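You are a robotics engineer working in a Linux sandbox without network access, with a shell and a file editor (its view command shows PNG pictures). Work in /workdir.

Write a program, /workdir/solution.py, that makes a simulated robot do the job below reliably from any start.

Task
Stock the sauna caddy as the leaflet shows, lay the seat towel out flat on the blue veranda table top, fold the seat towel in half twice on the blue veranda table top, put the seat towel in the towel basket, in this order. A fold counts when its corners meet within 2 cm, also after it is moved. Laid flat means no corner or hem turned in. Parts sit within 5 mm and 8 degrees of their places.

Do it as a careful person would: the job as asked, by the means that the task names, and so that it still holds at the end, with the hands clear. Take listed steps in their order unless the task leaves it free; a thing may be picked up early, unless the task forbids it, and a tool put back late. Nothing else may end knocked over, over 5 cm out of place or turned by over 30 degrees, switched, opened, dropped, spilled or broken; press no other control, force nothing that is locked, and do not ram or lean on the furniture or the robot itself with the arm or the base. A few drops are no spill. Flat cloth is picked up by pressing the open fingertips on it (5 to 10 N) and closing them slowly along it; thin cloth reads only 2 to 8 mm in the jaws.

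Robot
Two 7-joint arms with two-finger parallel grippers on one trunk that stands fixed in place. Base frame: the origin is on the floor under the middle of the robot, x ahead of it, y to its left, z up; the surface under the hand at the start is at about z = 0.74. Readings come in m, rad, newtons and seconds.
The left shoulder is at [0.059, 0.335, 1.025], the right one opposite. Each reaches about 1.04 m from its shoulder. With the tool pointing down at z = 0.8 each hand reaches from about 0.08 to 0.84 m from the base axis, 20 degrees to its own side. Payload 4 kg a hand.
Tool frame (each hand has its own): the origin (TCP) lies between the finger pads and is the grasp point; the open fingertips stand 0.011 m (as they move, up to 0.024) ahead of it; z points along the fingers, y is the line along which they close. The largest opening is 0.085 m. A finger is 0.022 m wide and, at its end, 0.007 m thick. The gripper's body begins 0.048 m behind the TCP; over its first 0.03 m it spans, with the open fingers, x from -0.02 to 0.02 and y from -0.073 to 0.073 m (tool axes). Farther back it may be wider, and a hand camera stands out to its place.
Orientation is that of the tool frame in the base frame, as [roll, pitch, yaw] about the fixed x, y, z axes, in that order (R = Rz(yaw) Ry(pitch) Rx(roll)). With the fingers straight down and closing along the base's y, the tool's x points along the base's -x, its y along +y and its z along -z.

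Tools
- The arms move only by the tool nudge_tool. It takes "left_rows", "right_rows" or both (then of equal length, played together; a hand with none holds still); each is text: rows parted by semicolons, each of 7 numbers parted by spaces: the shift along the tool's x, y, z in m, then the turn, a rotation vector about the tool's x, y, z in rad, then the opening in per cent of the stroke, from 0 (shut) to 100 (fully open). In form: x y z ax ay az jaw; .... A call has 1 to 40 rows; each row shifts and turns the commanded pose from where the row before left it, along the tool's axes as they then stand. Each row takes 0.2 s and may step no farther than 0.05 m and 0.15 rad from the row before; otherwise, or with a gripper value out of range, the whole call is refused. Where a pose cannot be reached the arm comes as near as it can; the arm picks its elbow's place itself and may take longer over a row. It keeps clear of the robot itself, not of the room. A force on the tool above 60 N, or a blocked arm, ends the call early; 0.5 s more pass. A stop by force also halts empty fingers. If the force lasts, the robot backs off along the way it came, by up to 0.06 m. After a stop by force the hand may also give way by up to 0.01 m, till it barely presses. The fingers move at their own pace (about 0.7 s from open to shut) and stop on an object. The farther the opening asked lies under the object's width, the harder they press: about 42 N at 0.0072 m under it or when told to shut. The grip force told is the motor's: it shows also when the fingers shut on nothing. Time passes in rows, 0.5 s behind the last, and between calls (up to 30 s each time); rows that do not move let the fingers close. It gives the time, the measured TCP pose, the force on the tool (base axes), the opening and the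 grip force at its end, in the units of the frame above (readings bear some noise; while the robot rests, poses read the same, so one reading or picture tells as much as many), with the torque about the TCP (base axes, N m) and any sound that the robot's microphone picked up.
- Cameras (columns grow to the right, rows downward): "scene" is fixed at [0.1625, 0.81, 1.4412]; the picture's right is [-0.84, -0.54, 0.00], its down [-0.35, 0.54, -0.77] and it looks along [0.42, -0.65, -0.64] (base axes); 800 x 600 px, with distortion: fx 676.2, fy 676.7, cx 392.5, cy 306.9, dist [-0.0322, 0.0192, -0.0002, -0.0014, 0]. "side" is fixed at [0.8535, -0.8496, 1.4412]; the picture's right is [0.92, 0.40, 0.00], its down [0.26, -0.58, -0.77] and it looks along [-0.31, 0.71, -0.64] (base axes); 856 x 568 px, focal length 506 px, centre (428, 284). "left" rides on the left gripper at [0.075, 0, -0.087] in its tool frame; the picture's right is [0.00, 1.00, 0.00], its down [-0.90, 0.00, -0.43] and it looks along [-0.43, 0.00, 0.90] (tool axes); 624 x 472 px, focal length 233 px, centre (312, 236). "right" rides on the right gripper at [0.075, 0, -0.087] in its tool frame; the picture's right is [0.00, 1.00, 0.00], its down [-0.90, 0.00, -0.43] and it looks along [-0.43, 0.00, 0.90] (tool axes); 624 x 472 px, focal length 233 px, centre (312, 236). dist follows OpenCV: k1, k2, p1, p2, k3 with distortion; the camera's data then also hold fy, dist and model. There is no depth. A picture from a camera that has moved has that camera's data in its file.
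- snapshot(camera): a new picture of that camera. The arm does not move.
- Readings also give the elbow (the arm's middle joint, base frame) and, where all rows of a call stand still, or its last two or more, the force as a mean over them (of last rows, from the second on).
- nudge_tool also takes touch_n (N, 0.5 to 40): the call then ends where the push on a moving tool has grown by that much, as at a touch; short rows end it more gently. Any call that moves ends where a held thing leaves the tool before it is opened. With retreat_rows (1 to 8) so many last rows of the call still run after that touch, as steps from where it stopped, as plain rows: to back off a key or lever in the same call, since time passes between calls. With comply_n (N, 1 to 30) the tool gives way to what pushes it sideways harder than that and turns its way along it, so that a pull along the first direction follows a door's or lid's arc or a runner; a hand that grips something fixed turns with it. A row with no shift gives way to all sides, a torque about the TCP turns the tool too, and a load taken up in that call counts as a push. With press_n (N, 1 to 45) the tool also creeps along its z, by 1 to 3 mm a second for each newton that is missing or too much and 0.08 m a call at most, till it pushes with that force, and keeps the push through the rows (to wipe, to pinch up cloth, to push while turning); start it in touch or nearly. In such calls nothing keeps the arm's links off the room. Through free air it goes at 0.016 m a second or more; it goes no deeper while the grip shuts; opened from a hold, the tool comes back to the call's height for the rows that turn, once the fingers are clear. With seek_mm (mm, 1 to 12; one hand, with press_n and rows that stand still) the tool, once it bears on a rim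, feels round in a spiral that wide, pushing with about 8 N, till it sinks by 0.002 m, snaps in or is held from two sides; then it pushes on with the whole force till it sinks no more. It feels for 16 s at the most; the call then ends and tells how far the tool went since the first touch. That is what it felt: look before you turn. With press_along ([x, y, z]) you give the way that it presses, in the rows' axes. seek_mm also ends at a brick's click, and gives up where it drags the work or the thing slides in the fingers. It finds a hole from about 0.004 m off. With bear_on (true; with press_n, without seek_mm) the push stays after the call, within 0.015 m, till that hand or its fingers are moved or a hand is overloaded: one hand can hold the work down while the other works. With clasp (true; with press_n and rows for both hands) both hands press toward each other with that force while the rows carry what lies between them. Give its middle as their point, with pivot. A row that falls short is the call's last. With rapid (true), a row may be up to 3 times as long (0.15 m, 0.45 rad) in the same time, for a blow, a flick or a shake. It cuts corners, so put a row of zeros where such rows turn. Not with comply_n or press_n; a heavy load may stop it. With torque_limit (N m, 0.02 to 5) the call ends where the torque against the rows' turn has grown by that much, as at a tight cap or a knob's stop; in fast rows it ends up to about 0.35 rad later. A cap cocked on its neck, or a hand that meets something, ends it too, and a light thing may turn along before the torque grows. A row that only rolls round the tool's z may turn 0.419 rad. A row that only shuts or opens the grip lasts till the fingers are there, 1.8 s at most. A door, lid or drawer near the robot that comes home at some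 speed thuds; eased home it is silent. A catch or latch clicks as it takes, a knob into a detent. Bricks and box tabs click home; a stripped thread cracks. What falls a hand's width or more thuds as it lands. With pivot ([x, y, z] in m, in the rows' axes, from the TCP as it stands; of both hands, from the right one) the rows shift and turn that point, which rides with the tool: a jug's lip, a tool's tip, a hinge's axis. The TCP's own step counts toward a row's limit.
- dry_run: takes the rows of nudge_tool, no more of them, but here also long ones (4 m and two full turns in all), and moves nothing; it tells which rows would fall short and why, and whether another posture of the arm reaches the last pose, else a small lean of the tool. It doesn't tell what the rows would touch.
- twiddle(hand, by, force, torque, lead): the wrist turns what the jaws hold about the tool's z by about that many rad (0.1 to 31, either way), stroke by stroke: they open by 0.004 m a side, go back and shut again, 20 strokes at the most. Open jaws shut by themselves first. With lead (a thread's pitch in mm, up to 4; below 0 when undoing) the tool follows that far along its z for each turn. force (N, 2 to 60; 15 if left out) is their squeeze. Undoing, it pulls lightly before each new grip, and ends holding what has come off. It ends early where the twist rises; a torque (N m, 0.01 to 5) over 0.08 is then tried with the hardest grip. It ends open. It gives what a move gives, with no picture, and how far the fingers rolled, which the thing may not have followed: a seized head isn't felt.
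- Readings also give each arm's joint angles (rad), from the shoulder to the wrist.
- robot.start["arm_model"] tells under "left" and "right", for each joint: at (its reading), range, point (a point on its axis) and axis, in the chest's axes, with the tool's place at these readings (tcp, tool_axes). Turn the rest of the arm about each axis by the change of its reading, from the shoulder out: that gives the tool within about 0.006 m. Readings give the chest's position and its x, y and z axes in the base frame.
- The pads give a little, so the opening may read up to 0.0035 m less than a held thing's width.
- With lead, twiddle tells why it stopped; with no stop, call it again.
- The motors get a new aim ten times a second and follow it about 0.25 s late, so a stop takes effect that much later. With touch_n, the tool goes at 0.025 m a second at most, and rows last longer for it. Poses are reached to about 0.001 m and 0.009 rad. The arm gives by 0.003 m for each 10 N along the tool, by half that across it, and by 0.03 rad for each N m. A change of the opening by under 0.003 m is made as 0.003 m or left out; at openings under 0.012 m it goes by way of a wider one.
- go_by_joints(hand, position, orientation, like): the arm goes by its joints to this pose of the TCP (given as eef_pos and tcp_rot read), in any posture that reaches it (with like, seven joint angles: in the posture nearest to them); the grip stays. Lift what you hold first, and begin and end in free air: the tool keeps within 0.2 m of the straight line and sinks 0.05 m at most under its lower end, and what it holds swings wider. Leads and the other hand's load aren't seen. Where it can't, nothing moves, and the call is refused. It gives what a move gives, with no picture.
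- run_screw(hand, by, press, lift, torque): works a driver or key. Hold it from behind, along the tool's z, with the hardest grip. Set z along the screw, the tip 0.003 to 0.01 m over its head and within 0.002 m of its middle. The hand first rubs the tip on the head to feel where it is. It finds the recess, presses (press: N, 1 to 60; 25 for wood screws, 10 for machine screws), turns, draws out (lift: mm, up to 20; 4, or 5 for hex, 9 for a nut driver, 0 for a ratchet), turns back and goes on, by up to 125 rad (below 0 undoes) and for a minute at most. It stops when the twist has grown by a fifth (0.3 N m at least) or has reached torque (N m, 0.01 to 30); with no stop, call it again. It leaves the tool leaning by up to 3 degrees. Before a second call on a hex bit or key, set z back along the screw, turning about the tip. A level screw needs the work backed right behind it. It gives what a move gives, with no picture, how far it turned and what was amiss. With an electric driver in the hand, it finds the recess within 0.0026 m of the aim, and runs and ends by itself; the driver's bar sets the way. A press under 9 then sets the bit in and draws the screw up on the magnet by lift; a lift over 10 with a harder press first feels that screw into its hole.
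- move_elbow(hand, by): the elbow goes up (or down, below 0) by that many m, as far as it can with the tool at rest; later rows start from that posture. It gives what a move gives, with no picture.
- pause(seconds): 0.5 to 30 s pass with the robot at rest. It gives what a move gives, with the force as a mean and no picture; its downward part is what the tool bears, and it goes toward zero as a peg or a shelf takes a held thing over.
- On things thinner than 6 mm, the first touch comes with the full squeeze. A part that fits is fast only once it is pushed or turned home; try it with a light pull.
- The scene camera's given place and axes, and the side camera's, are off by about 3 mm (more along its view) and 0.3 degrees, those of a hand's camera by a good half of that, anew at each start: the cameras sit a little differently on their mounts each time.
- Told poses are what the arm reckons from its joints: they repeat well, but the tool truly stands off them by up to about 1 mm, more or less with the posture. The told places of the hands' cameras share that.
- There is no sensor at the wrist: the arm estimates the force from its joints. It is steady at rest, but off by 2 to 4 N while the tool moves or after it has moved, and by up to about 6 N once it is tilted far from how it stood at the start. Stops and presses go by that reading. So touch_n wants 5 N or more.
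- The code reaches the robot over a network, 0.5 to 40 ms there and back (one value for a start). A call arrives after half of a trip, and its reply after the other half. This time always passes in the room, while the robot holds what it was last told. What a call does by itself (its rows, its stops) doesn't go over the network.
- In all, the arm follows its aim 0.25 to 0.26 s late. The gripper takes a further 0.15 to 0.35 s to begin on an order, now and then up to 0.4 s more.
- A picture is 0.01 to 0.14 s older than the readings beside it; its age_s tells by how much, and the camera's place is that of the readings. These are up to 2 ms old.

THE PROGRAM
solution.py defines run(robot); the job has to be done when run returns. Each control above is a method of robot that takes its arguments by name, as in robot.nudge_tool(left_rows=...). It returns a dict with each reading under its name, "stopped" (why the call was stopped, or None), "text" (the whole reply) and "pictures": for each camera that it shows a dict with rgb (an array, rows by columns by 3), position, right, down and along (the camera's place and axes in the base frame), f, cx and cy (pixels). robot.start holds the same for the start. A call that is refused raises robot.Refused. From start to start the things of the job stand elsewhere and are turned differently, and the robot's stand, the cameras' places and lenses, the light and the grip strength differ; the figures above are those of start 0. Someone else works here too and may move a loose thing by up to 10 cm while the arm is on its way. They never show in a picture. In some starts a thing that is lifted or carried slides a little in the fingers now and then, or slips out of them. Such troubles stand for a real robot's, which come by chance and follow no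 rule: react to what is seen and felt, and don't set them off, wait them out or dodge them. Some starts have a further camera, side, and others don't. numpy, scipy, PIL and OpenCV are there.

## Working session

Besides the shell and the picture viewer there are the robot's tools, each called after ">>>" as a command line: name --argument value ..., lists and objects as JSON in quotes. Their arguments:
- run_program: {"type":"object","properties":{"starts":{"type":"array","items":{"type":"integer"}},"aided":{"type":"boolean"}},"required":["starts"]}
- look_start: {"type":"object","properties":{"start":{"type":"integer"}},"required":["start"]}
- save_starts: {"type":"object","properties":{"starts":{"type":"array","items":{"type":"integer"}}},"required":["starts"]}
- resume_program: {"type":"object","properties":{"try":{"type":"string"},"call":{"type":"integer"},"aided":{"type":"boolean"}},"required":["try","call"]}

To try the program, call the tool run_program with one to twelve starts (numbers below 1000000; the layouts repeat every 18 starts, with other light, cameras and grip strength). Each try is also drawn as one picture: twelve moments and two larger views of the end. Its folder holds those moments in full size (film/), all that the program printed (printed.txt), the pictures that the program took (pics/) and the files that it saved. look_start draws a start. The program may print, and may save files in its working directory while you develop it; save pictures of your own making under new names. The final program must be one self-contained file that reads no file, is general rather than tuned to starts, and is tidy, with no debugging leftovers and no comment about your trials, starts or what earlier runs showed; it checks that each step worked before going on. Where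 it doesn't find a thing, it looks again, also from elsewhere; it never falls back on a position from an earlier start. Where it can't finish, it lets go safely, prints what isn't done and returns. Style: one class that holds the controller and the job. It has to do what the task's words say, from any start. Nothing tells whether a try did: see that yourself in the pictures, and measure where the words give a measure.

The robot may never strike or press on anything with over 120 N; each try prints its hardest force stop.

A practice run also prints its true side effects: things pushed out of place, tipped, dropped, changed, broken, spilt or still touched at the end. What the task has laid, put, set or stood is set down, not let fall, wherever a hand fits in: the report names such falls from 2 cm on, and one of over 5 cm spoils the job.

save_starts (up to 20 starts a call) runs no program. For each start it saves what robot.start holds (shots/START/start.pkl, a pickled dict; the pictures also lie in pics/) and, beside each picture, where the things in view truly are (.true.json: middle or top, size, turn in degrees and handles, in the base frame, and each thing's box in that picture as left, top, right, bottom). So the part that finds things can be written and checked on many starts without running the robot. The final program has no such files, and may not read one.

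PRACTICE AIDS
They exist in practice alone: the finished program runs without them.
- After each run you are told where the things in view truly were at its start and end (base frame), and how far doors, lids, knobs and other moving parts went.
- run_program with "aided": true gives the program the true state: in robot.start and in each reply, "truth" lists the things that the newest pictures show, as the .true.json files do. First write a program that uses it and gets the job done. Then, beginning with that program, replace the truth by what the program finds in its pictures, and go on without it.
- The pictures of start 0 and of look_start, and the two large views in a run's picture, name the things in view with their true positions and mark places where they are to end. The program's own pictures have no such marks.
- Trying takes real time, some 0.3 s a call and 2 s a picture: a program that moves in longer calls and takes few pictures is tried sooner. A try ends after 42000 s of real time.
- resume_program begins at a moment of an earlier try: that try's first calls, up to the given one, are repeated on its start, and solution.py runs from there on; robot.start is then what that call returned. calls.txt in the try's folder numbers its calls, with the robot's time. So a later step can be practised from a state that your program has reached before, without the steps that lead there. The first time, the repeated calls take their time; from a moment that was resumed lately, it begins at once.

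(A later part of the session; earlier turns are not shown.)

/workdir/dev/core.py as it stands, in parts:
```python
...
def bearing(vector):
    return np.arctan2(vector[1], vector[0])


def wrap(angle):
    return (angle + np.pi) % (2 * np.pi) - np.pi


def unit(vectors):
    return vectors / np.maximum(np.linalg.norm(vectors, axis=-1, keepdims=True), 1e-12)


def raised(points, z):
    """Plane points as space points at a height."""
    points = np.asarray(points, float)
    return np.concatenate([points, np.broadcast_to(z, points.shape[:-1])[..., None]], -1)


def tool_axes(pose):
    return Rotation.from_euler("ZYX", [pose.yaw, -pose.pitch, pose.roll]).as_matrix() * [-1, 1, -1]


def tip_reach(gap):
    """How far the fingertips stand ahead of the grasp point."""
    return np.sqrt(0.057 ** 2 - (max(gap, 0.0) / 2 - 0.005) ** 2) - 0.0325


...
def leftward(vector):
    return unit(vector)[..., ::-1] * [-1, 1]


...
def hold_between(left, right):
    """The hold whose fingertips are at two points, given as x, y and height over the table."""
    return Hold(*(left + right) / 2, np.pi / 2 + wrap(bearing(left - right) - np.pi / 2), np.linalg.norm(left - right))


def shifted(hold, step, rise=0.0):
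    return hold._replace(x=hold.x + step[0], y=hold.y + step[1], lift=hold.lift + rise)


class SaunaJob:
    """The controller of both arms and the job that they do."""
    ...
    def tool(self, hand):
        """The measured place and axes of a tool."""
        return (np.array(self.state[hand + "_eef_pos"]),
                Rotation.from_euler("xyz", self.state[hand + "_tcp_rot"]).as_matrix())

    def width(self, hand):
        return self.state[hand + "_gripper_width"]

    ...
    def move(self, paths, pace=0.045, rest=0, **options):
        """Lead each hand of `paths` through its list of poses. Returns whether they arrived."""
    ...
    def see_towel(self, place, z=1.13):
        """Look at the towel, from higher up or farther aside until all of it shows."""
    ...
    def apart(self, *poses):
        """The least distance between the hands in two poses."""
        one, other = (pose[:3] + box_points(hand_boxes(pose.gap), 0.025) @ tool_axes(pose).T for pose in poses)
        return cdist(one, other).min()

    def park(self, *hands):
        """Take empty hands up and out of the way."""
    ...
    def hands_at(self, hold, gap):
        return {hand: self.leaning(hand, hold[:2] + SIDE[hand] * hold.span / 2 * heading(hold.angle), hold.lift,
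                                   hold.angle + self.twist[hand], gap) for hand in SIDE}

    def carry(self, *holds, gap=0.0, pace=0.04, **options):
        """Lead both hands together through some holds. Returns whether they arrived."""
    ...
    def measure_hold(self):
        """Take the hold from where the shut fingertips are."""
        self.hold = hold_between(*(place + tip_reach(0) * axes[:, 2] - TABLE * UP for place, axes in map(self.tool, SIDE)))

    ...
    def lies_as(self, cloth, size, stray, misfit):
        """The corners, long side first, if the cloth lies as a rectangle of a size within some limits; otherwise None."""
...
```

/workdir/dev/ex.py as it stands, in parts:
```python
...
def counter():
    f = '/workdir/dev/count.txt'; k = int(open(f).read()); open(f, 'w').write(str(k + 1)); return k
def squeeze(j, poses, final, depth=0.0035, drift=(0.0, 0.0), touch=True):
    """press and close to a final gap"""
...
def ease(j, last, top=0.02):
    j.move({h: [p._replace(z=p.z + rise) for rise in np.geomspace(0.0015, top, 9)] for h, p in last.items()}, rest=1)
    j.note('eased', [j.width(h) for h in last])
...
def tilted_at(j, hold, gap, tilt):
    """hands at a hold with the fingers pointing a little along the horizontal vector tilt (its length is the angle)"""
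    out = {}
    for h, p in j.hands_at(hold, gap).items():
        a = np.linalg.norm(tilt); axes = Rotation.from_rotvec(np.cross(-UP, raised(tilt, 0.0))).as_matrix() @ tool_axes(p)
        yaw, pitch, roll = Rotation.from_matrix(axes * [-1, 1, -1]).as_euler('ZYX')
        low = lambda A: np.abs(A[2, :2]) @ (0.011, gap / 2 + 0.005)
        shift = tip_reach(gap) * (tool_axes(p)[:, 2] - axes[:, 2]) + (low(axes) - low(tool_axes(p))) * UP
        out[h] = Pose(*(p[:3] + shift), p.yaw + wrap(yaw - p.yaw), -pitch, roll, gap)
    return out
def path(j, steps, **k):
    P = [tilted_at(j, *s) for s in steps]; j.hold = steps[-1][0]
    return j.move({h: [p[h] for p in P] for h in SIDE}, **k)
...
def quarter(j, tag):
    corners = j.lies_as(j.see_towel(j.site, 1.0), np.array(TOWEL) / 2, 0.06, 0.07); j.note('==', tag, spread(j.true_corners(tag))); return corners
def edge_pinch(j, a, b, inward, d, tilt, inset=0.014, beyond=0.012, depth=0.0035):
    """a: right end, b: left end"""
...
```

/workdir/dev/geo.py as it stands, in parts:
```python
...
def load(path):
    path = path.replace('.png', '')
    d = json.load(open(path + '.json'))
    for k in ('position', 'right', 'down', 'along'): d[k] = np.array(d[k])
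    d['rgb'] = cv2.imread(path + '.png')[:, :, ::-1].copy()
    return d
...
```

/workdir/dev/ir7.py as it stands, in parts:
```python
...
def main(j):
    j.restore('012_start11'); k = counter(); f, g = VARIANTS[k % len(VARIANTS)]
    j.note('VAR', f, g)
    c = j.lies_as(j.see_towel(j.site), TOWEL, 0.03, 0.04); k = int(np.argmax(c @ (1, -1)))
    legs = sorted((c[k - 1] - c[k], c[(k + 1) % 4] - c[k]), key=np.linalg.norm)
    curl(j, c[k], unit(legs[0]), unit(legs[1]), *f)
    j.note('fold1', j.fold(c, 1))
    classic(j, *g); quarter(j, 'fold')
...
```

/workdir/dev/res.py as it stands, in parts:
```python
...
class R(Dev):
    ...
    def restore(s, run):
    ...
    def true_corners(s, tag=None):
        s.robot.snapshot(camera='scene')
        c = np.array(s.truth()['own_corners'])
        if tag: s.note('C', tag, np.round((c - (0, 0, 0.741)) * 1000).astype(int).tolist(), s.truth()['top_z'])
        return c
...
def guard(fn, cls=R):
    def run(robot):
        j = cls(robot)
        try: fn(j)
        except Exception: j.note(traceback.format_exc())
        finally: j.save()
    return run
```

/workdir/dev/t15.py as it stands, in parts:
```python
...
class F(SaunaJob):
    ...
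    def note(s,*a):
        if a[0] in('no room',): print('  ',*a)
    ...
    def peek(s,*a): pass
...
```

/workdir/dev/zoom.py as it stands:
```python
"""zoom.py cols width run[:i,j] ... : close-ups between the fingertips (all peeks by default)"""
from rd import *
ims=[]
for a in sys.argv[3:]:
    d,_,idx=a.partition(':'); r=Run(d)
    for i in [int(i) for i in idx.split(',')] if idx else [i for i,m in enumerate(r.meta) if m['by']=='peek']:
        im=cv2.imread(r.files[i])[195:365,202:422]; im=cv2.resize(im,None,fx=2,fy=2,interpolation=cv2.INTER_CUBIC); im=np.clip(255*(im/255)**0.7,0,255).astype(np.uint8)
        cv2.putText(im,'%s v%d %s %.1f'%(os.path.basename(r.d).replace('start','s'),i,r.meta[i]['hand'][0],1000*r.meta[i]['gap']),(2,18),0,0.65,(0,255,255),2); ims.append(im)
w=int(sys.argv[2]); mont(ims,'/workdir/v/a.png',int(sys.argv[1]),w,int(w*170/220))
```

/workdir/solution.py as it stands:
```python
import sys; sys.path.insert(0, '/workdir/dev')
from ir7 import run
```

View /workdir/v/a.png

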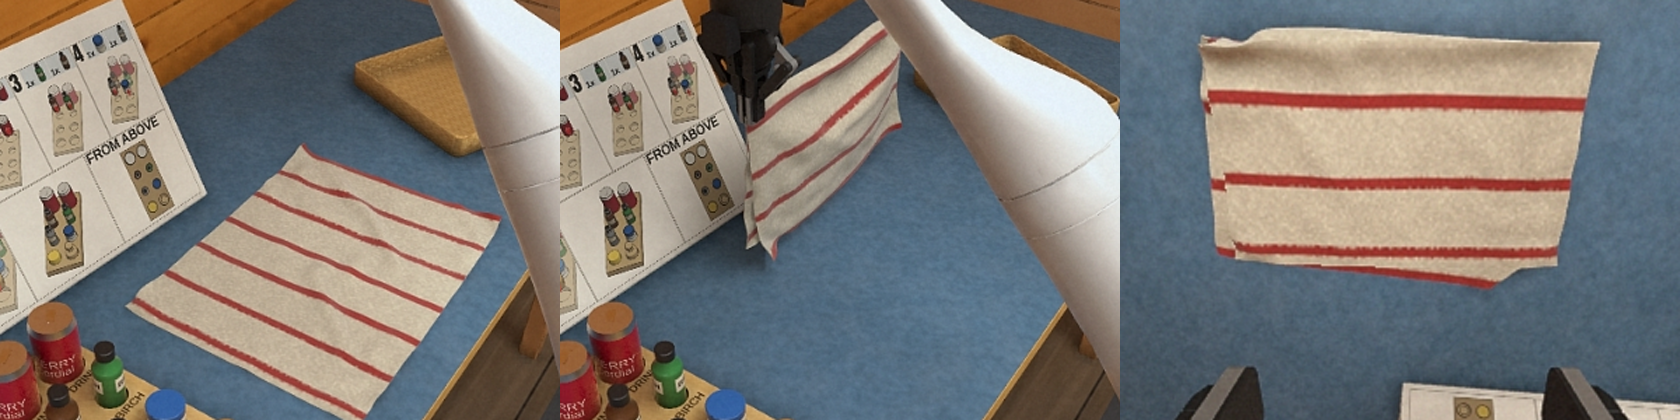

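```bash
cd /workdir
cat > dev/ir8.py <<'E'
from ex import *
def rows_to(j, hand, poses):
    place, axes = j.tool(hand); out = []
    for p in poses:
        A = tool_axes(p); step = np.r_[(np.array(p[:3]) - place) @ axes, Rotation.from_matrix(axes.T @ A).as_rotvec()]
        out.append(' '.join(f'{v:.5f}' for v in step) + ' 100'); place, axes = np.array(p[:3]), A
    return '; '.join(out)
def main(j):
    j.restore('012_start11'); j.park(*SIDE)
    j.note({h: [np.round(q['range'], 2).tolist() for q in j.robot.start.get('arm_model', {}).get(h, {}).get('joints', [])] for h in SIDE})
    for y in (-0.1, 0.0, -0.2):
      for yaw in (-np.pi / 2, -1.5 * np.pi):
        for x in (0.215, 0.28):
            res = []
            for th in (0.35, 0.55, 0.75):
                roll = th * (1 if yaw > -2 else -1)
                P = [Pose(0.4, y, 0.95, yaw / 2), Pose(0.4, y, 0.9, yaw), Pose(x, y, 0.85, yaw, 0, roll), Pose(x, y, 0.75, yaw, 0, roll)]
                r = j.robot.dry_run(right_rows=rows_to(j, 'right', P)); t = r['text'].replace('\n', ' ')
                res.append(t[:150] if 'short' in t or 'reach' in t else 'ok')
            j.note(y, round(yaw, 1), x, np.round(tool_axes(P[-1])[:, 2], 2), res)
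run = guard(main)
E
sed -i 's/ir7/ir8/' solution.py; python - <<'E'
import pickle,glob
s=pickle.load(open(sorted(glob.glob('/workdir/shots/*/start.pkl'))[0],'rb'))
m=s['arm_model']['right']; print(m.keys() if hasattr(m,'keys') else m)
print(m)
E
```

```text
dict_keys(['at', 'range', 'point', 'axis', 'slides', 'tcp', 'tool_axes'])
{'at': [-0.22969, 0.56112, -0.89291, 1.4193, 0.43598, 1.36764, 2.46685], 'range': [[-3.05433, 3.05433], [-2.19911, 2.19911], [-3.05433, 3.05433], [0.03491, 2.53073], [-3.05433, 3.05433], [-2.04204, 2.04204], [-3.05433, 3.05433]], 'point': [[0.06, -0.33, -0.1284], [0.0588, -0.3352, 0.0], [0.1663, -0.3669, 0.1781], [0.2722, -0.3876, 0.3589], [0.4284, -0.2552, 0.3194], [0.5092, -0.1902, 0.298], [0.509, -0.19, 0.1305]], 'axis': [[0.0, 0.0, 1.0], [0.2276, 0.9738, 0.0], [-0.5182, 0.1211, -0.8467], [-0.4994, 0.7608, 0.4145], [-0.7646, -0.612, 0.2022], [-0.6247, 0.7809, 0.001], [0.0009, -0.0006, 1.0]], 'slides': [False, False, False, False, False, False, False], 'tcp': [0.5088, -0.1899, -0.0115], 'tool_axes': [[-1.0, -0.0001, 0.0009], [-0.0001, 1.0, 0.0006], [-0.0009, 0.0006, -1.0]]}
```

>>> resume_program --try "015_start11" --call 224 --aided true

```text
start 11: the program ran to its end; ended at 394 s after 37 calls; force stops 0; side effects: none; picture: runs/028_start11/film.png
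truly, at the start (base frame, m): sauna caddy middle [0.518, 0.431, 0.751], turned -89.0 degrees; brown scent bottle middle [0.473, 0.252, 0.785], turned -10.0 degrees; green scent bottle middle [0.456, 0.054, 0.785], turned 76.0 degrees; grey scent bottle middle [0.583, 0.138, 0.785], turned 20.0 degrees; foot balm pot middle [0.299, 0.191, 0.766], turned 135.0 degrees; round yellow soap middle [0.364, 0.019, 0.758], turned -65.0 degrees; round bath brush middle [0.482, 0.181, 0.773], turned -59.0 degrees; berry cordial can middle [0.591, 0.212, 0.786], turned 46.0 degrees; berry cordial can middle [0.641, -0.006, 0.786], turned 26.0 degrees; seat towel middle [0.446, -0.115, 0.759], its own corners [[0.456, -0.01, 0.741], [0.511, -0.158, 0.741], [0.392, -0.23, 0.742], [0.347, -0.063, 0.756]], 27% lying open; blue veranda table top top [0.62, -0.05, 0.74], turned -90.0 degrees; towel basket top [0.538, -0.43, 0.745], turned -114.0 degrees; towel basket middle [0.538, -0.43, 0.76], turned -114.0 degrees; sauna caddy leaflet middle [0.83, 0.223, 0.873], turned -95.0 degrees
truly, at the end (base frame, m): sauna caddy middle [0.518, 0.431, 0.751], turned -89.0 degrees; brown scent bottle middle [0.561, 0.468, 0.793], turned -92.0 degrees; green scent bottle middle [0.563, 0.397, 0.793], turned 136.0 degrees; grey scent bottle middle [0.483, 0.466, 0.793], turned 19.0 degrees; foot balm pot middle [0.484, 0.395, 0.774], turned 135.0 degrees; round yellow soap middle [0.405, 0.463, 0.766], turned -65.0 degrees; round bath brush middle [0.407, 0.393, 0.781], turned -59.0 degrees; berry cordial can middle [0.639, 0.399, 0.794], turned 39.0 degrees; berry cordial can middle [0.637, 0.47, 0.794], turned 25.0 degrees; seat towel middle [0.487, 0.055, 0.741], its own corners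 [[0.32, 0.268, 0.744], [0.321, -0.161, 0.75], [0.653, -0.158, 0.749], [0.655, 0.273, 0.744]], 99% lying open; blue veranda table top top [0.62, -0.05, 0.74], turned -90.0 degrees; towel basket top [0.538, -0.43, 0.745], turned -114.0 degrees; towel basket middle [0.538, -0.43, 0.76], turned -114.0 degrees
```

```bash
cd /workdir; tail -n +7 runs/028_start11/log.txt | cut -c1-520
```

```text
[4 v-1 t394 r3] -0.1 -1.6 0.215 [ 0.68  0.   -0.73] ["right hand would fall short: row 4 (row 4: the arm would meet the robot's body; short by 0.013 m and 0.0 rad; no clear posture reaches the last pose f", 'right hand would fall short: row 4 (row 4: joint 4 at its end (1 is at the shoulder); short by 0.056 m and 0.0 rad; no clear posture reaches the last ', "right hand would fall short: row 4 (row 4: the arm would meet the robot's body; short by 0.019 m and 0.0 rad; no clear posture reaches the last pose f"]
[7 v-1 t394 r4] -0.1 -1.6 0.28 [ 0.68  0.   -0.73] ['every row is in reach', 'every row is in reach', 'right hand would fall short: row 3, 4 (row 3: joint 4 at its end (1 is at the shoulder); short by 0.014 m and 0.087 rad; another posture of the arm re']
[10 v-1 t394 r5] -0.1 -4.7 0.215 [ 0.68  0.   -0.73] ['right hand would fall short: row 4 (row 4: joint 4, 7 at its end (1 is at the shoulder); short by 0.051 m and 0.0 rad; no clear posture reaches the la', 'right hand would fall short: row 4 (row 4: joint 4, 7 at its end (1 is at the shoulder); short by 0.101 m and 0.0 rad; no clear posture reaches the la', 'right hand would fall short: row 3, 4 (row 3: joint 4, 7 at its end (1 is at the shoulder); short by 0.039 m and 0.157 rad; no clear posture reaches t']
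[13 v-1 t394 r7] -0.1 -4.7 0.28 [ 0.68  0.   -0.73] ['every row is in reach', 'right hand would fall short: row 4 (row 4: joint 4, 7 at its end (1 is at the shoulder); short by 0.076 m and 0.052 rad; another posture of the arm re', 'right hand would fall short: row 3, 4 (row 3: joint 4, 7 at its end (1 is at the shoulder); short by 0.018 m and 0.105 rad; another posture of the arm']
[16 v-1 t394 r8] 0.0 -1.6 0.215 [ 0.68  0.   -0.73] ["right hand would fall short: row 4 (row 4: the arm would meet the robot's body; short by 0.013 m and 0.0 rad; no clear posture reaches the last pose f", "right hand would fall short: row 4 (row 4: the arm would meet the robot's body; short by 0.05 m and 0.0 rad; no clear posture reaches the last pose fr", "right hand would fall short: row 3, 4 (row 3: the arm would meet the robot's body; short by 0.01 m and 0.035 rad; no clear posture reaches the last po"]
[19 v-1 t394 r9] 0.0 -1.6 0.28 [ 0.68  0.   -0.73] ['every row is in reach', "right hand would fall short: row 4 (row 4: the arm would meet the robot's body; short by 0.05 m and 0.0 rad; another posture of the arm reaches the la", "right hand would fall short: row 4 (row 4: the arm would meet the robot's body; short by 0.089 m and 0.0 rad; another posture of the arm reaches the l"]
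[22 v-1 t394 r11] 0.0 -4.7 0.215 [ 0.68  0.   -0.73] ["right hand would fall short: row 4 (row 4: the arm would meet the robot's body; short by 0.05 m and 0.0 rad; no clear posture reaches the last pose fr", "right hand would fall short: row 3, 4 (row 3: the arm would meet the robot's body; short by 0.012 m and 0.035 rad; no clear posture reaches the last p", "right hand would fall short: row 3, 4 (row 3: the arm would meet the robot's body; short by 0.048 m and 0.192 rad; no clear posture reaches the last p"]
[25 v-1 t394 r12] 0.0 -4.7 0.28 [ 0.68  0.   -0.73] ['every row is in reach', "right hand would fall short: row 3, 4 (row 3: the arm would meet the robot's body; short by 0.011 m and 0.052 rad; another posture of the arm reaches ", "right hand would fall short: row 3, 4 (row 3: the arm would meet the robot's body; short by 0.035 m and 0.209 rad; another posture of the arm reaches "]
[28 v-1 t394 r13] -0.2 -1.6 0.215 [ 0.68  0.   -0.73] ['right hand would fall short: row 3, 4 (row 3: joint 4 at its end (1 is at the shoulder); short by 0.059 m and 0.105 rad; no clear posture reaches the ', 'right hand would fall short: row 3, 4 (row 3: joint 4 at its end (1 is at the shoulder); short by 0.082 m and 0.244 rad; no clear posture reaches the ', 'right hand would fall short: row 3, 4 (row 3: joint 4 at its end (1 is at the shoulder); short by 0.104 m and 0.401 rad; no clear posture reaches the ']
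[31 v-1 t394 r14] -0.2 -1.6 0.28 [ 0.68  0.   -0.73] ['right hand would fall short: row 3, 4 (row 3: joint 4 at its end (1 is at the shoulder); short by 0.027 m and 0.07 rad; no clear posture reaches the l', 'right hand would fall short: row 3, 4 (row 3: joint 4 at its end (1 is at the shoulder); short by 0.049 m and 0.209 rad; no clear posture reaches the ', 'right hand would fall short: row 3, 4 (row 3: joint 4 at its end (1 is at the shoulder); short by 0.06 m and 0.349 rad; no clear posture reaches the l']
[34 v-1 t394 r16] -0.2 -4.7 0.215 [ 0.68  0.   -0.73] ['right hand would fall short: row 3, 4 (row 3: joint 4 at its end (1 is at the shoulder); short by 0.067 m and 0.122 rad; no clear posture reaches the ', 'right hand would fall short: row 3, 4 (row 3: joint 4 at its end (1 is at the shoulder); short by 0.089 m and 0.262 rad; no clear posture reaches the ', 'right hand would fall short: row 3, 4 (row 3: joint 4 at its end (1 is at the shoulder); short by 0.104 m and 0.401 rad; no clear posture reaches the ']
[37 v-1 t394 r18] -0.2 -4.7 0.28 [ 0.68  0.   -0.73] ['right hand would fall short: row 3, 4 (row 3: joint 4 at its end (1 is at the shoulder); short by 0.027 m and 0.07 rad; no clear posture reaches the l', 'right hand would fall short: row 3, 4 (row 3: joint 4 at its end (1 is at the shoulder); short by 0.049 m and 0.209 rad; no clear posture reaches the ', 'right hand would fall short: row 3, 4 (row 3: joint 4, 7 at its end (1 is at the shoulder); short by 0.062 m and 0.349 rad; no clear posture reaches t']
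```

```bash
cd /workdir
cat > dev/ir9.py <<'E'
from ex import *
def sides(j):
    c = j.lies_as(j.see_towel(j.site, 1.05), (TOWEL[1], TOWEL[0] / 2), 0.03, 0.04); j.true_corners('half')
    return [sorted(side, key=lambda p: p[0]) for side in np.split(c[np.argsort(c[:, 1])], 2)]
def line(ends, depth, lift, inset=0.016):
    way = unit(ends[1] - ends[0]); off = depth * leftward(way)
    return hold_between(*raised([ends[0] + inset * way + off, ends[1] - inset * way + off], lift))
def flip(j, start, end, inward, th0, th1, top=0.08):
    steps = []
    for a in np.linspace(0, np.pi, 11)[1:]:
        s = (1 - np.cos(a)) / 2; h = Hold(*(np.array(start) + s * np.subtract(end, start)))
        steps.append((shifted(h, (0, 0), top * np.sin(a)), 0.0, (th0 + (th1 - th0) * a / np.pi + 1e-6) * inward))
    path(j, steps, pace=0.02, rest=2)
def scoop(j, d, th):
    low, high = sides(j); inward = leftward(low[1] - low[0]); none = 1e-6 * inward
    edge_pinch(j, low[1], low[0], inward, d, 0.05)
    path(j, [(line(low, d, 0.006), 0.0, none), (line(low, d - 0.02, 0.005), 0.05, none)], rest=3); j.peek('right')
    path(j, [(line(low, d - 0.02, 0.06), 0.05, none), (line(low, -0.01, 0.05), 0.05, th * inward)]); j.true_corners('raised')
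    path(j, [(line(low, 0.0, 0.002), 0.05, th * inward)], rest=2); j.peek(*SIDE)
    path(j, [(line(low, 0.065, 0.002), 0.05, th * inward)], pace=0.01, rest=2); j.peek(*SIDE); j.true_corners('scooped')
    j.move({h: [j.goal[h]._replace(gap=0.0)] for h in SIDE}, rest=4); j.note('shut', [j.width(h) for h in SIDE]); j.peek(*SIDE); j.measure_hold()
    flip(j, j.hold, line(high, -0.04, 0.006), inward, th, -0.6); j.true_corners('down'); j.peek('right')
    path(j, [(line(high, -0.04, 0.006), 0.012, -0.6 * inward)], rest=3)
    path(j, [(line(high, 0.03, 0.006), 0.012, -0.6 * inward)], pace=0.012); j.true_corners('open')
    path(j, [(line(high, 0.03, 0.12), 0.012, none)]); j.park(*SIDE)
def main(j):
    j.restore('012_start11'); k = counter(); f = VARIANTS[k % len(VARIANTS)]
    j.note('VAR', f); scoop(j, *f); quarter(j, 'fold')
VARIANTS = [(0.048, 0.7)]
if __name__ != 'x': run = guard(main)
E
sed -i 's/gap \/ 2 + 0.005)$/gap \/ 2 + 0.007)/' dev/ex.py; grep -n "low = lambda" dev/ex.py
echo 0 > dev/count.txt; sed -i 's/ir8/ir9/' solution.py
```

```text
45:        low = lambda A: np.abs(A[2, :2]) @ (0.011, gap / 2 + 0.007)
```

>>> resume_program --try "015_start11" --call 245 --aided true

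```text
start 11: the program ran to its end; ended at 484 s after 43 calls; force stops 0; side effects: none; picture: runs/029_start11/film.png
truly, at the start (base frame, m): sauna caddy middle [0.518, 0.431, 0.751], turned -89.0 degrees; brown scent bottle middle [0.473, 0.252, 0.785], turned -10.0 degrees; green scent bottle middle [0.456, 0.054, 0.785], turned 76.0 degrees; grey scent bottle middle [0.583, 0.138, 0.785], turned 20.0 degrees; foot balm pot middle [0.299, 0.191, 0.766], turned 135.0 degrees; round yellow soap middle [0.364, 0.019, 0.758], turned -65.0 degrees; round bath brush middle [0.482, 0.181, 0.773], turned -59.0 degrees; berry cordial can middle [0.591, 0.212, 0.786], turned 46.0 degrees; berry cordial can middle [0.641, -0.006, 0.786], turned 26.0 degrees; seat towel middle [0.446, -0.115, 0.759], its own corners [[0.456, -0.01, 0.741], [0.511, -0.158, 0.741], [0.392, -0.23, 0.742], [0.347, -0.063, 0.756]], 27% lying open; blue veranda table top top [0.62, -0.05, 0.74], turned -90.0 degrees; towel basket top [0.538, -0.43, 0.745], turned -114.0 degrees; towel basket middle [0.538, -0.43, 0.76], turned -114.0 degrees; sauna caddy leaflet middle [0.83, 0.223, 0.873], turned -95.0 degrees
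truly, at the end (base frame, m): sauna caddy middle [0.518, 0.431, 0.751], turned -89.0 degrees; brown scent bottle middle [0.561, 0.468, 0.793], turned -92.0 degrees; green scent bottle middle [0.563, 0.397, 0.793], turned 136.0 degrees; grey scent bottle middle [0.483, 0.466, 0.793], turned 19.0 degrees; foot balm pot middle [0.484, 0.395, 0.774], turned 135.0 degrees; round yellow soap middle [0.405, 0.463, 0.766], turned -65.0 degrees; round bath brush middle [0.407, 0.393, 0.781], turned -59.0 degrees; berry cordial can middle [0.639, 0.399, 0.794], turned 39.0 degrees; berry cordial can middle [0.637, 0.47, 0.794], turned 25.0 degrees; seat towel middle [0.485, 0.052, 0.746], its own corners [[0.591, 0.179, 0.747], [0.58, 0.185, 0.741], [0.586, -0.119, 0.741], [0.581, 0.118, 0.746]], 44% lying open; blue veranda table top top [0.62, -0.05, 0.74], turned -90.0 degrees; towel basket top [0.538, -0.43, 0.745], turned -114.0 degrees; towel basket middle [0.538, -0.43, 0.76], turned -114.0 degrees; sauna caddy leaflet middle [0.83, 0.223, 0.873], turned -95.0 degrees
```

```bash
cd /workdir; tail -n +6 runs/029_start11/log.txt; python dev/zoom.py 6 290 029_start11
```

```text
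[0 v-1 t429 r0] VAR (0.048, 0.7)
[2 v0 t430 r1] sheet [ 8. -0.  5.  3.] stray 4.7 area 1.037
[3 v0 t430 r2] C half [[581, 190, 6], [575, 190, 0], [576, -139, 0], [577, -144, 2]] 0.755
[3 v0 t430 r2] twist True {'left': -3.141592653589793, 'right': -6.283185307179586}
[12 v1 t453 r37] squeeze 0.024 [(0.023, 5.3), (0.0227, 3.9)]
[14 v2 t456 r53] squeeze 0.0 [(0.0072, 11.9), (0.0086, 14.3)]
[15 v2 t456 r55] C p2 [[584, 185, 7], [577, 185, 0], [578, -104, 1], [579, -105, 5]] 0.764
[16 v2 t459 r76] eased [0.005, 0.004]
  [21] !! left hand out of reach, approached as far as the arm can: row 8 (row 8: joint 6 at its end (1 is at the shoulder); short by 0.009 m and 0.122 rad)
[22 v5 t463 r89] C raised [[590, 179, 5], [580, 185, 0], [575, -134, 0], [572, -141, 0]] 0.756
  [23] !! left hand out of reach, approached as far as the arm can: row 1 (row 1: joint 6 at its end (1 is at the shoulder); short by 0.019 m and 0.052 rad)
[29 v9 t467 r98] C scooped [[590, 179, 5], [580, 185, 0], [581, -126, 0], [578, -107, 1]] 0.759
[30 v9 t469 r104] shut [0.0, 0.0022]
  [33] !! right hand out of reach, approached as far as the arm can: row 15 (row 15: joint 4 at its end (1 is at the shoulder); short by 0.012 m and 0.052 rad)
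[34 v11 t472 r122] C down [[590, 179, 5], [580, 185, 0], [586, -118, 0], [574, 104, 49]] 0.816
  [36] !! right hand out of reach, approached as far as the arm can: row 1 (row 1: joint 4 at its end (1 is at the shoulder); short by 0.019 m and 0.087 rad)
  [37] !! right hand out of reach, approached as far as the arm can: row 1 (row 1: joint 4 at its end (1 is at the shoulder); short by 0.009 m and 0.035 rad)
[38 v12 t475 r128] C open [[591, 179, 6], [580, 185, 0], [586, -119, 0], [581, 118, 5]] 0.773
[42 v13 t484 r135] sheet [114.  63.  85.  20.] stray 35.5 area 1.781
[43 v13 t484 r136] C fold [[591, 179, 6], [580, 185, 0], [586, -119, 0], [581, 118, 5]] 0.773
[43 v13 t484 r136] == fold 304
```

View /workdir/v/a.png

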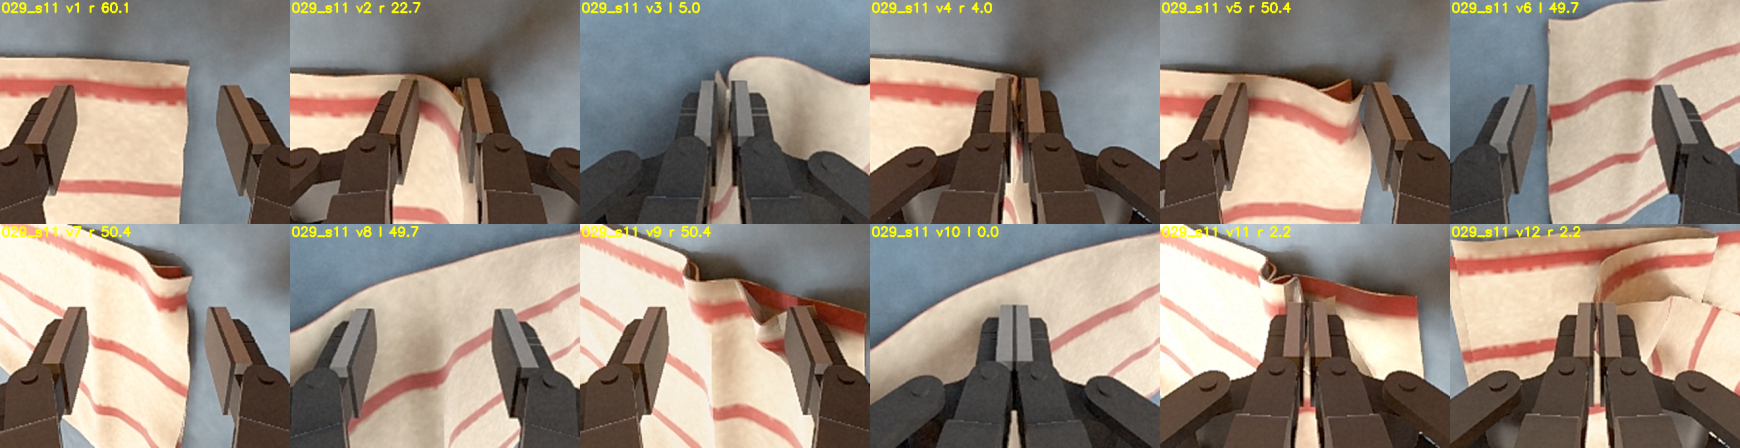

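```bash
cd /workdir
cat >> dev/ex.py <<'E'
def tip_pose(j, hand, place, lift, yaw, gap, tilt):
    """fingertips' middle over place, lowest point at lift, fingers pointing along the horizontal vector tilt"""
    up = tool_axes(Pose(0, 0, 0, yaw)); axes = Rotation.from_rotvec(np.cross(-UP, raised(np.array(tilt, float), 0.0))).as_matrix() @ up
    y, pitch, roll = Rotation.from_matrix(axes * [-1, 1, -1]).as_euler('ZYX')
    tips = raised(place, TABLE + lift + np.abs(axes[2, :2]) @ (0.011, gap / 2 + 0.007))
    return Pose(*(tips - tip_reach(gap) * axes[:, 2]), yaw + wrap(y - yaw), -pitch, roll, gap)
def sides(j):
    c = j.lies_as(j.see_towel(j.site, 1.05), (TOWEL[1], TOWEL[0] / 2), 0.03, 0.04); j.true_corners('half')
    return [sorted(side, key=lambda p: p[0]) for side in np.split(c[np.argsort(c[:, 1])], 2)]
def line(ends, depth, lift, inset=0.016):
    way = unit(ends[1] - ends[0]); off = depth * leftward(way)
    return hold_between(*raised([ends[0] + inset * way + off, ends[1] - inset * way + off], lift))
E
cat > dev/ir10.py <<'E'
from ex import *
def scoop(j, d, th, lift, entry):
    low, high = sides(j); X = unit(low[1] - low[0]); Y = leftward(X); L = np.linalg.norm(low[1] - low[0]); at = lambda a, b: low[0] + a * X + b * Y
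    A = lambda a, b, z, gap, t=0.0: tip_pose(j, 'left', at(a, b), z, bearing(X), gap, t * Y)
    B = lambda a, b, z, gap, t=th: tip_pose(j, 'right', at(a, b + (gap / 2 + 0.007) * np.cos(t)), z, bearing(X) - np.pi, gap, t * Y)   # b: the lower tip's heel
    gap = d + 0.012; j.park('left')
    j.go('right', B(L, -0.1, 0.2, 0.085, 0.0), B(entry + 0.03, -0.06, 0.05, 0.085))
    j.go('left', A(0.016, d - gap / 2, 0.15, gap), A(0.016, d - gap / 2, 0.02, gap, 0.05), rest=1)
    squeeze(j, {'left': A(0.016, d - gap / 2, 0.003, gap, 0.05)}, 0.0, drift=Y / 2); ease(j, {'left': j.goal['left']})
    j.go('left', A(0.03, d + 0.005, lift / 2, 0.0), A(0.016 + 0.35 * lift, d + 0.01, lift, 0.0), pace=0.02, rest=2); j.true_corners('lifted')
    j.go('right', B(entry, -0.025, 0.03, 0.085), B(entry, -0.025, 0.0015, 0.085), rest=2); j.peek('right')
    j.go('right', B(entry, 0.035, 0.0015, 0.085), pace=0.012, rest=2); j.peek('right'); j.true_corners('in')
    j.move({'left': [A(0.03, d + 0.005, lift / 2, 0.0), A(0.016, d, 0.02, 0.0)],
            'right': [B((entry + L - 0.02) / 2, 0.035, 0.0015, 0.085), B(L - 0.02, 0.035, 0.0015, 0.085)]}, pace=0.012, rest=2); j.peek('right'); j.true_corners('run')
    j.go('right', B(L - 0.02, 0.035, 0.005, 0.05), B(L - 0.02, 0.035, 0.005, 0.02), B(L - 0.02, 0.037, 0.005, 0.0), pace=0.006, rest=4); j.note('shut', j.width('right')); j.peek('right')
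    j.twist = {'left': -np.pi, 'right': -2 * np.pi}; j.measure_hold(); start = j.hold
    end = line(high, -0.045, 0.008, 0.018); arcs = np.linspace(0, np.pi, 11)[1:]; P = {'left': [], 'right': []}
    for a in arcs:
        h = shifted(Hold(*(np.array(start) + (1 - np.cos(a)) / 2 * np.subtract(end, start))), (0, 0), 0.08 * np.sin(a)); q = j.hands_at(h, 0.0)
        P['left'].append(q['left']); P['right'].append(q['right']._replace(roll=q['right'].roll - th * max(0, 1 - a / 2)))
    j.move(P, pace=0.02, rest=2); j.hold = end; j.true_corners('down'); j.peek('right')
    j.carry(shifted(end, 0.006 * Y), gap=0.016, rest=3)
    j.carry(shifted(end, 0.065 * Y), gap=0.016, pace=0.015); j.true_corners('open')
    j.carry(j.hold._replace(lift=0.15), gap=0.016); j.park(*SIDE)
def main(j):
    j.restore('012_start11'); k = counter(); f = VARIANTS[k % len(VARIANTS)]
    j.note('VAR', f); scoop(j, *f); quarter(j, 'fold')
VARIANTS = [(0.048, 0.6, 0.1, 0.115)]
run = guard(main)
E
echo 0 > dev/count.txt; sed -i 's/ir9/ir10/' solution.py; cd /tmp; python - <<'E'
import sys; sys.path.insert(0,'/workdir/dev')
from ex import *
j=SaunaJob.__new__(SaunaJob); Y=np.array([0,1.0]); 
b=tip_pose(j,'right',np.array([0.115,0.035+0.0495*np.cos(0.6)]),0.0015,-np.pi,0.085,0.6*Y); a=tip_pose(j,'left',np.array([0.051,0.058]),0.1,0.0,0.0,0*Y)
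print(np.round(b,3),np.round(a,3),j.apart(a,b))
E
```

```text
[ 0.115  0.07   0.778 -3.142 -0.    -0.6    0.085] [ 0.051  0.058  0.864  0.    -0.     0.     0.   ] 0.004708511653797478
```

```bash
cd /workdir; ls; ls dev; cat solution.py; cat dev/count.txt
```

```text
dev
pics
runs
shots
solution.py
start0
v
__pycache__
air.py
core.py
core_012.py
corn.py
count.txt
crop.py
devjob.py
ex.py
fake.py
geo.py
ir1.py
ir10.py
ir2.py
ir3.py
ir4.py
ir5.py
ir6.py
ir7.py
ir8.py
ir9.py
lg.py
lib0.py
mont.py
rd.py
res.py
rounds.py
t1.py
t10.py
t11.py
t12.py
t13.py
t14.py
t15.py
t16.py
t17.py
t2.py
t3.py
t4.py
t5.py
t6.py
t7.py
t8.py
t9.py
top.py
tw1.py
tw2.py
tw3.py
zoom.py
import sys; sys.path.insert(0, '/workdir/dev')
from ir10 import run
0
```

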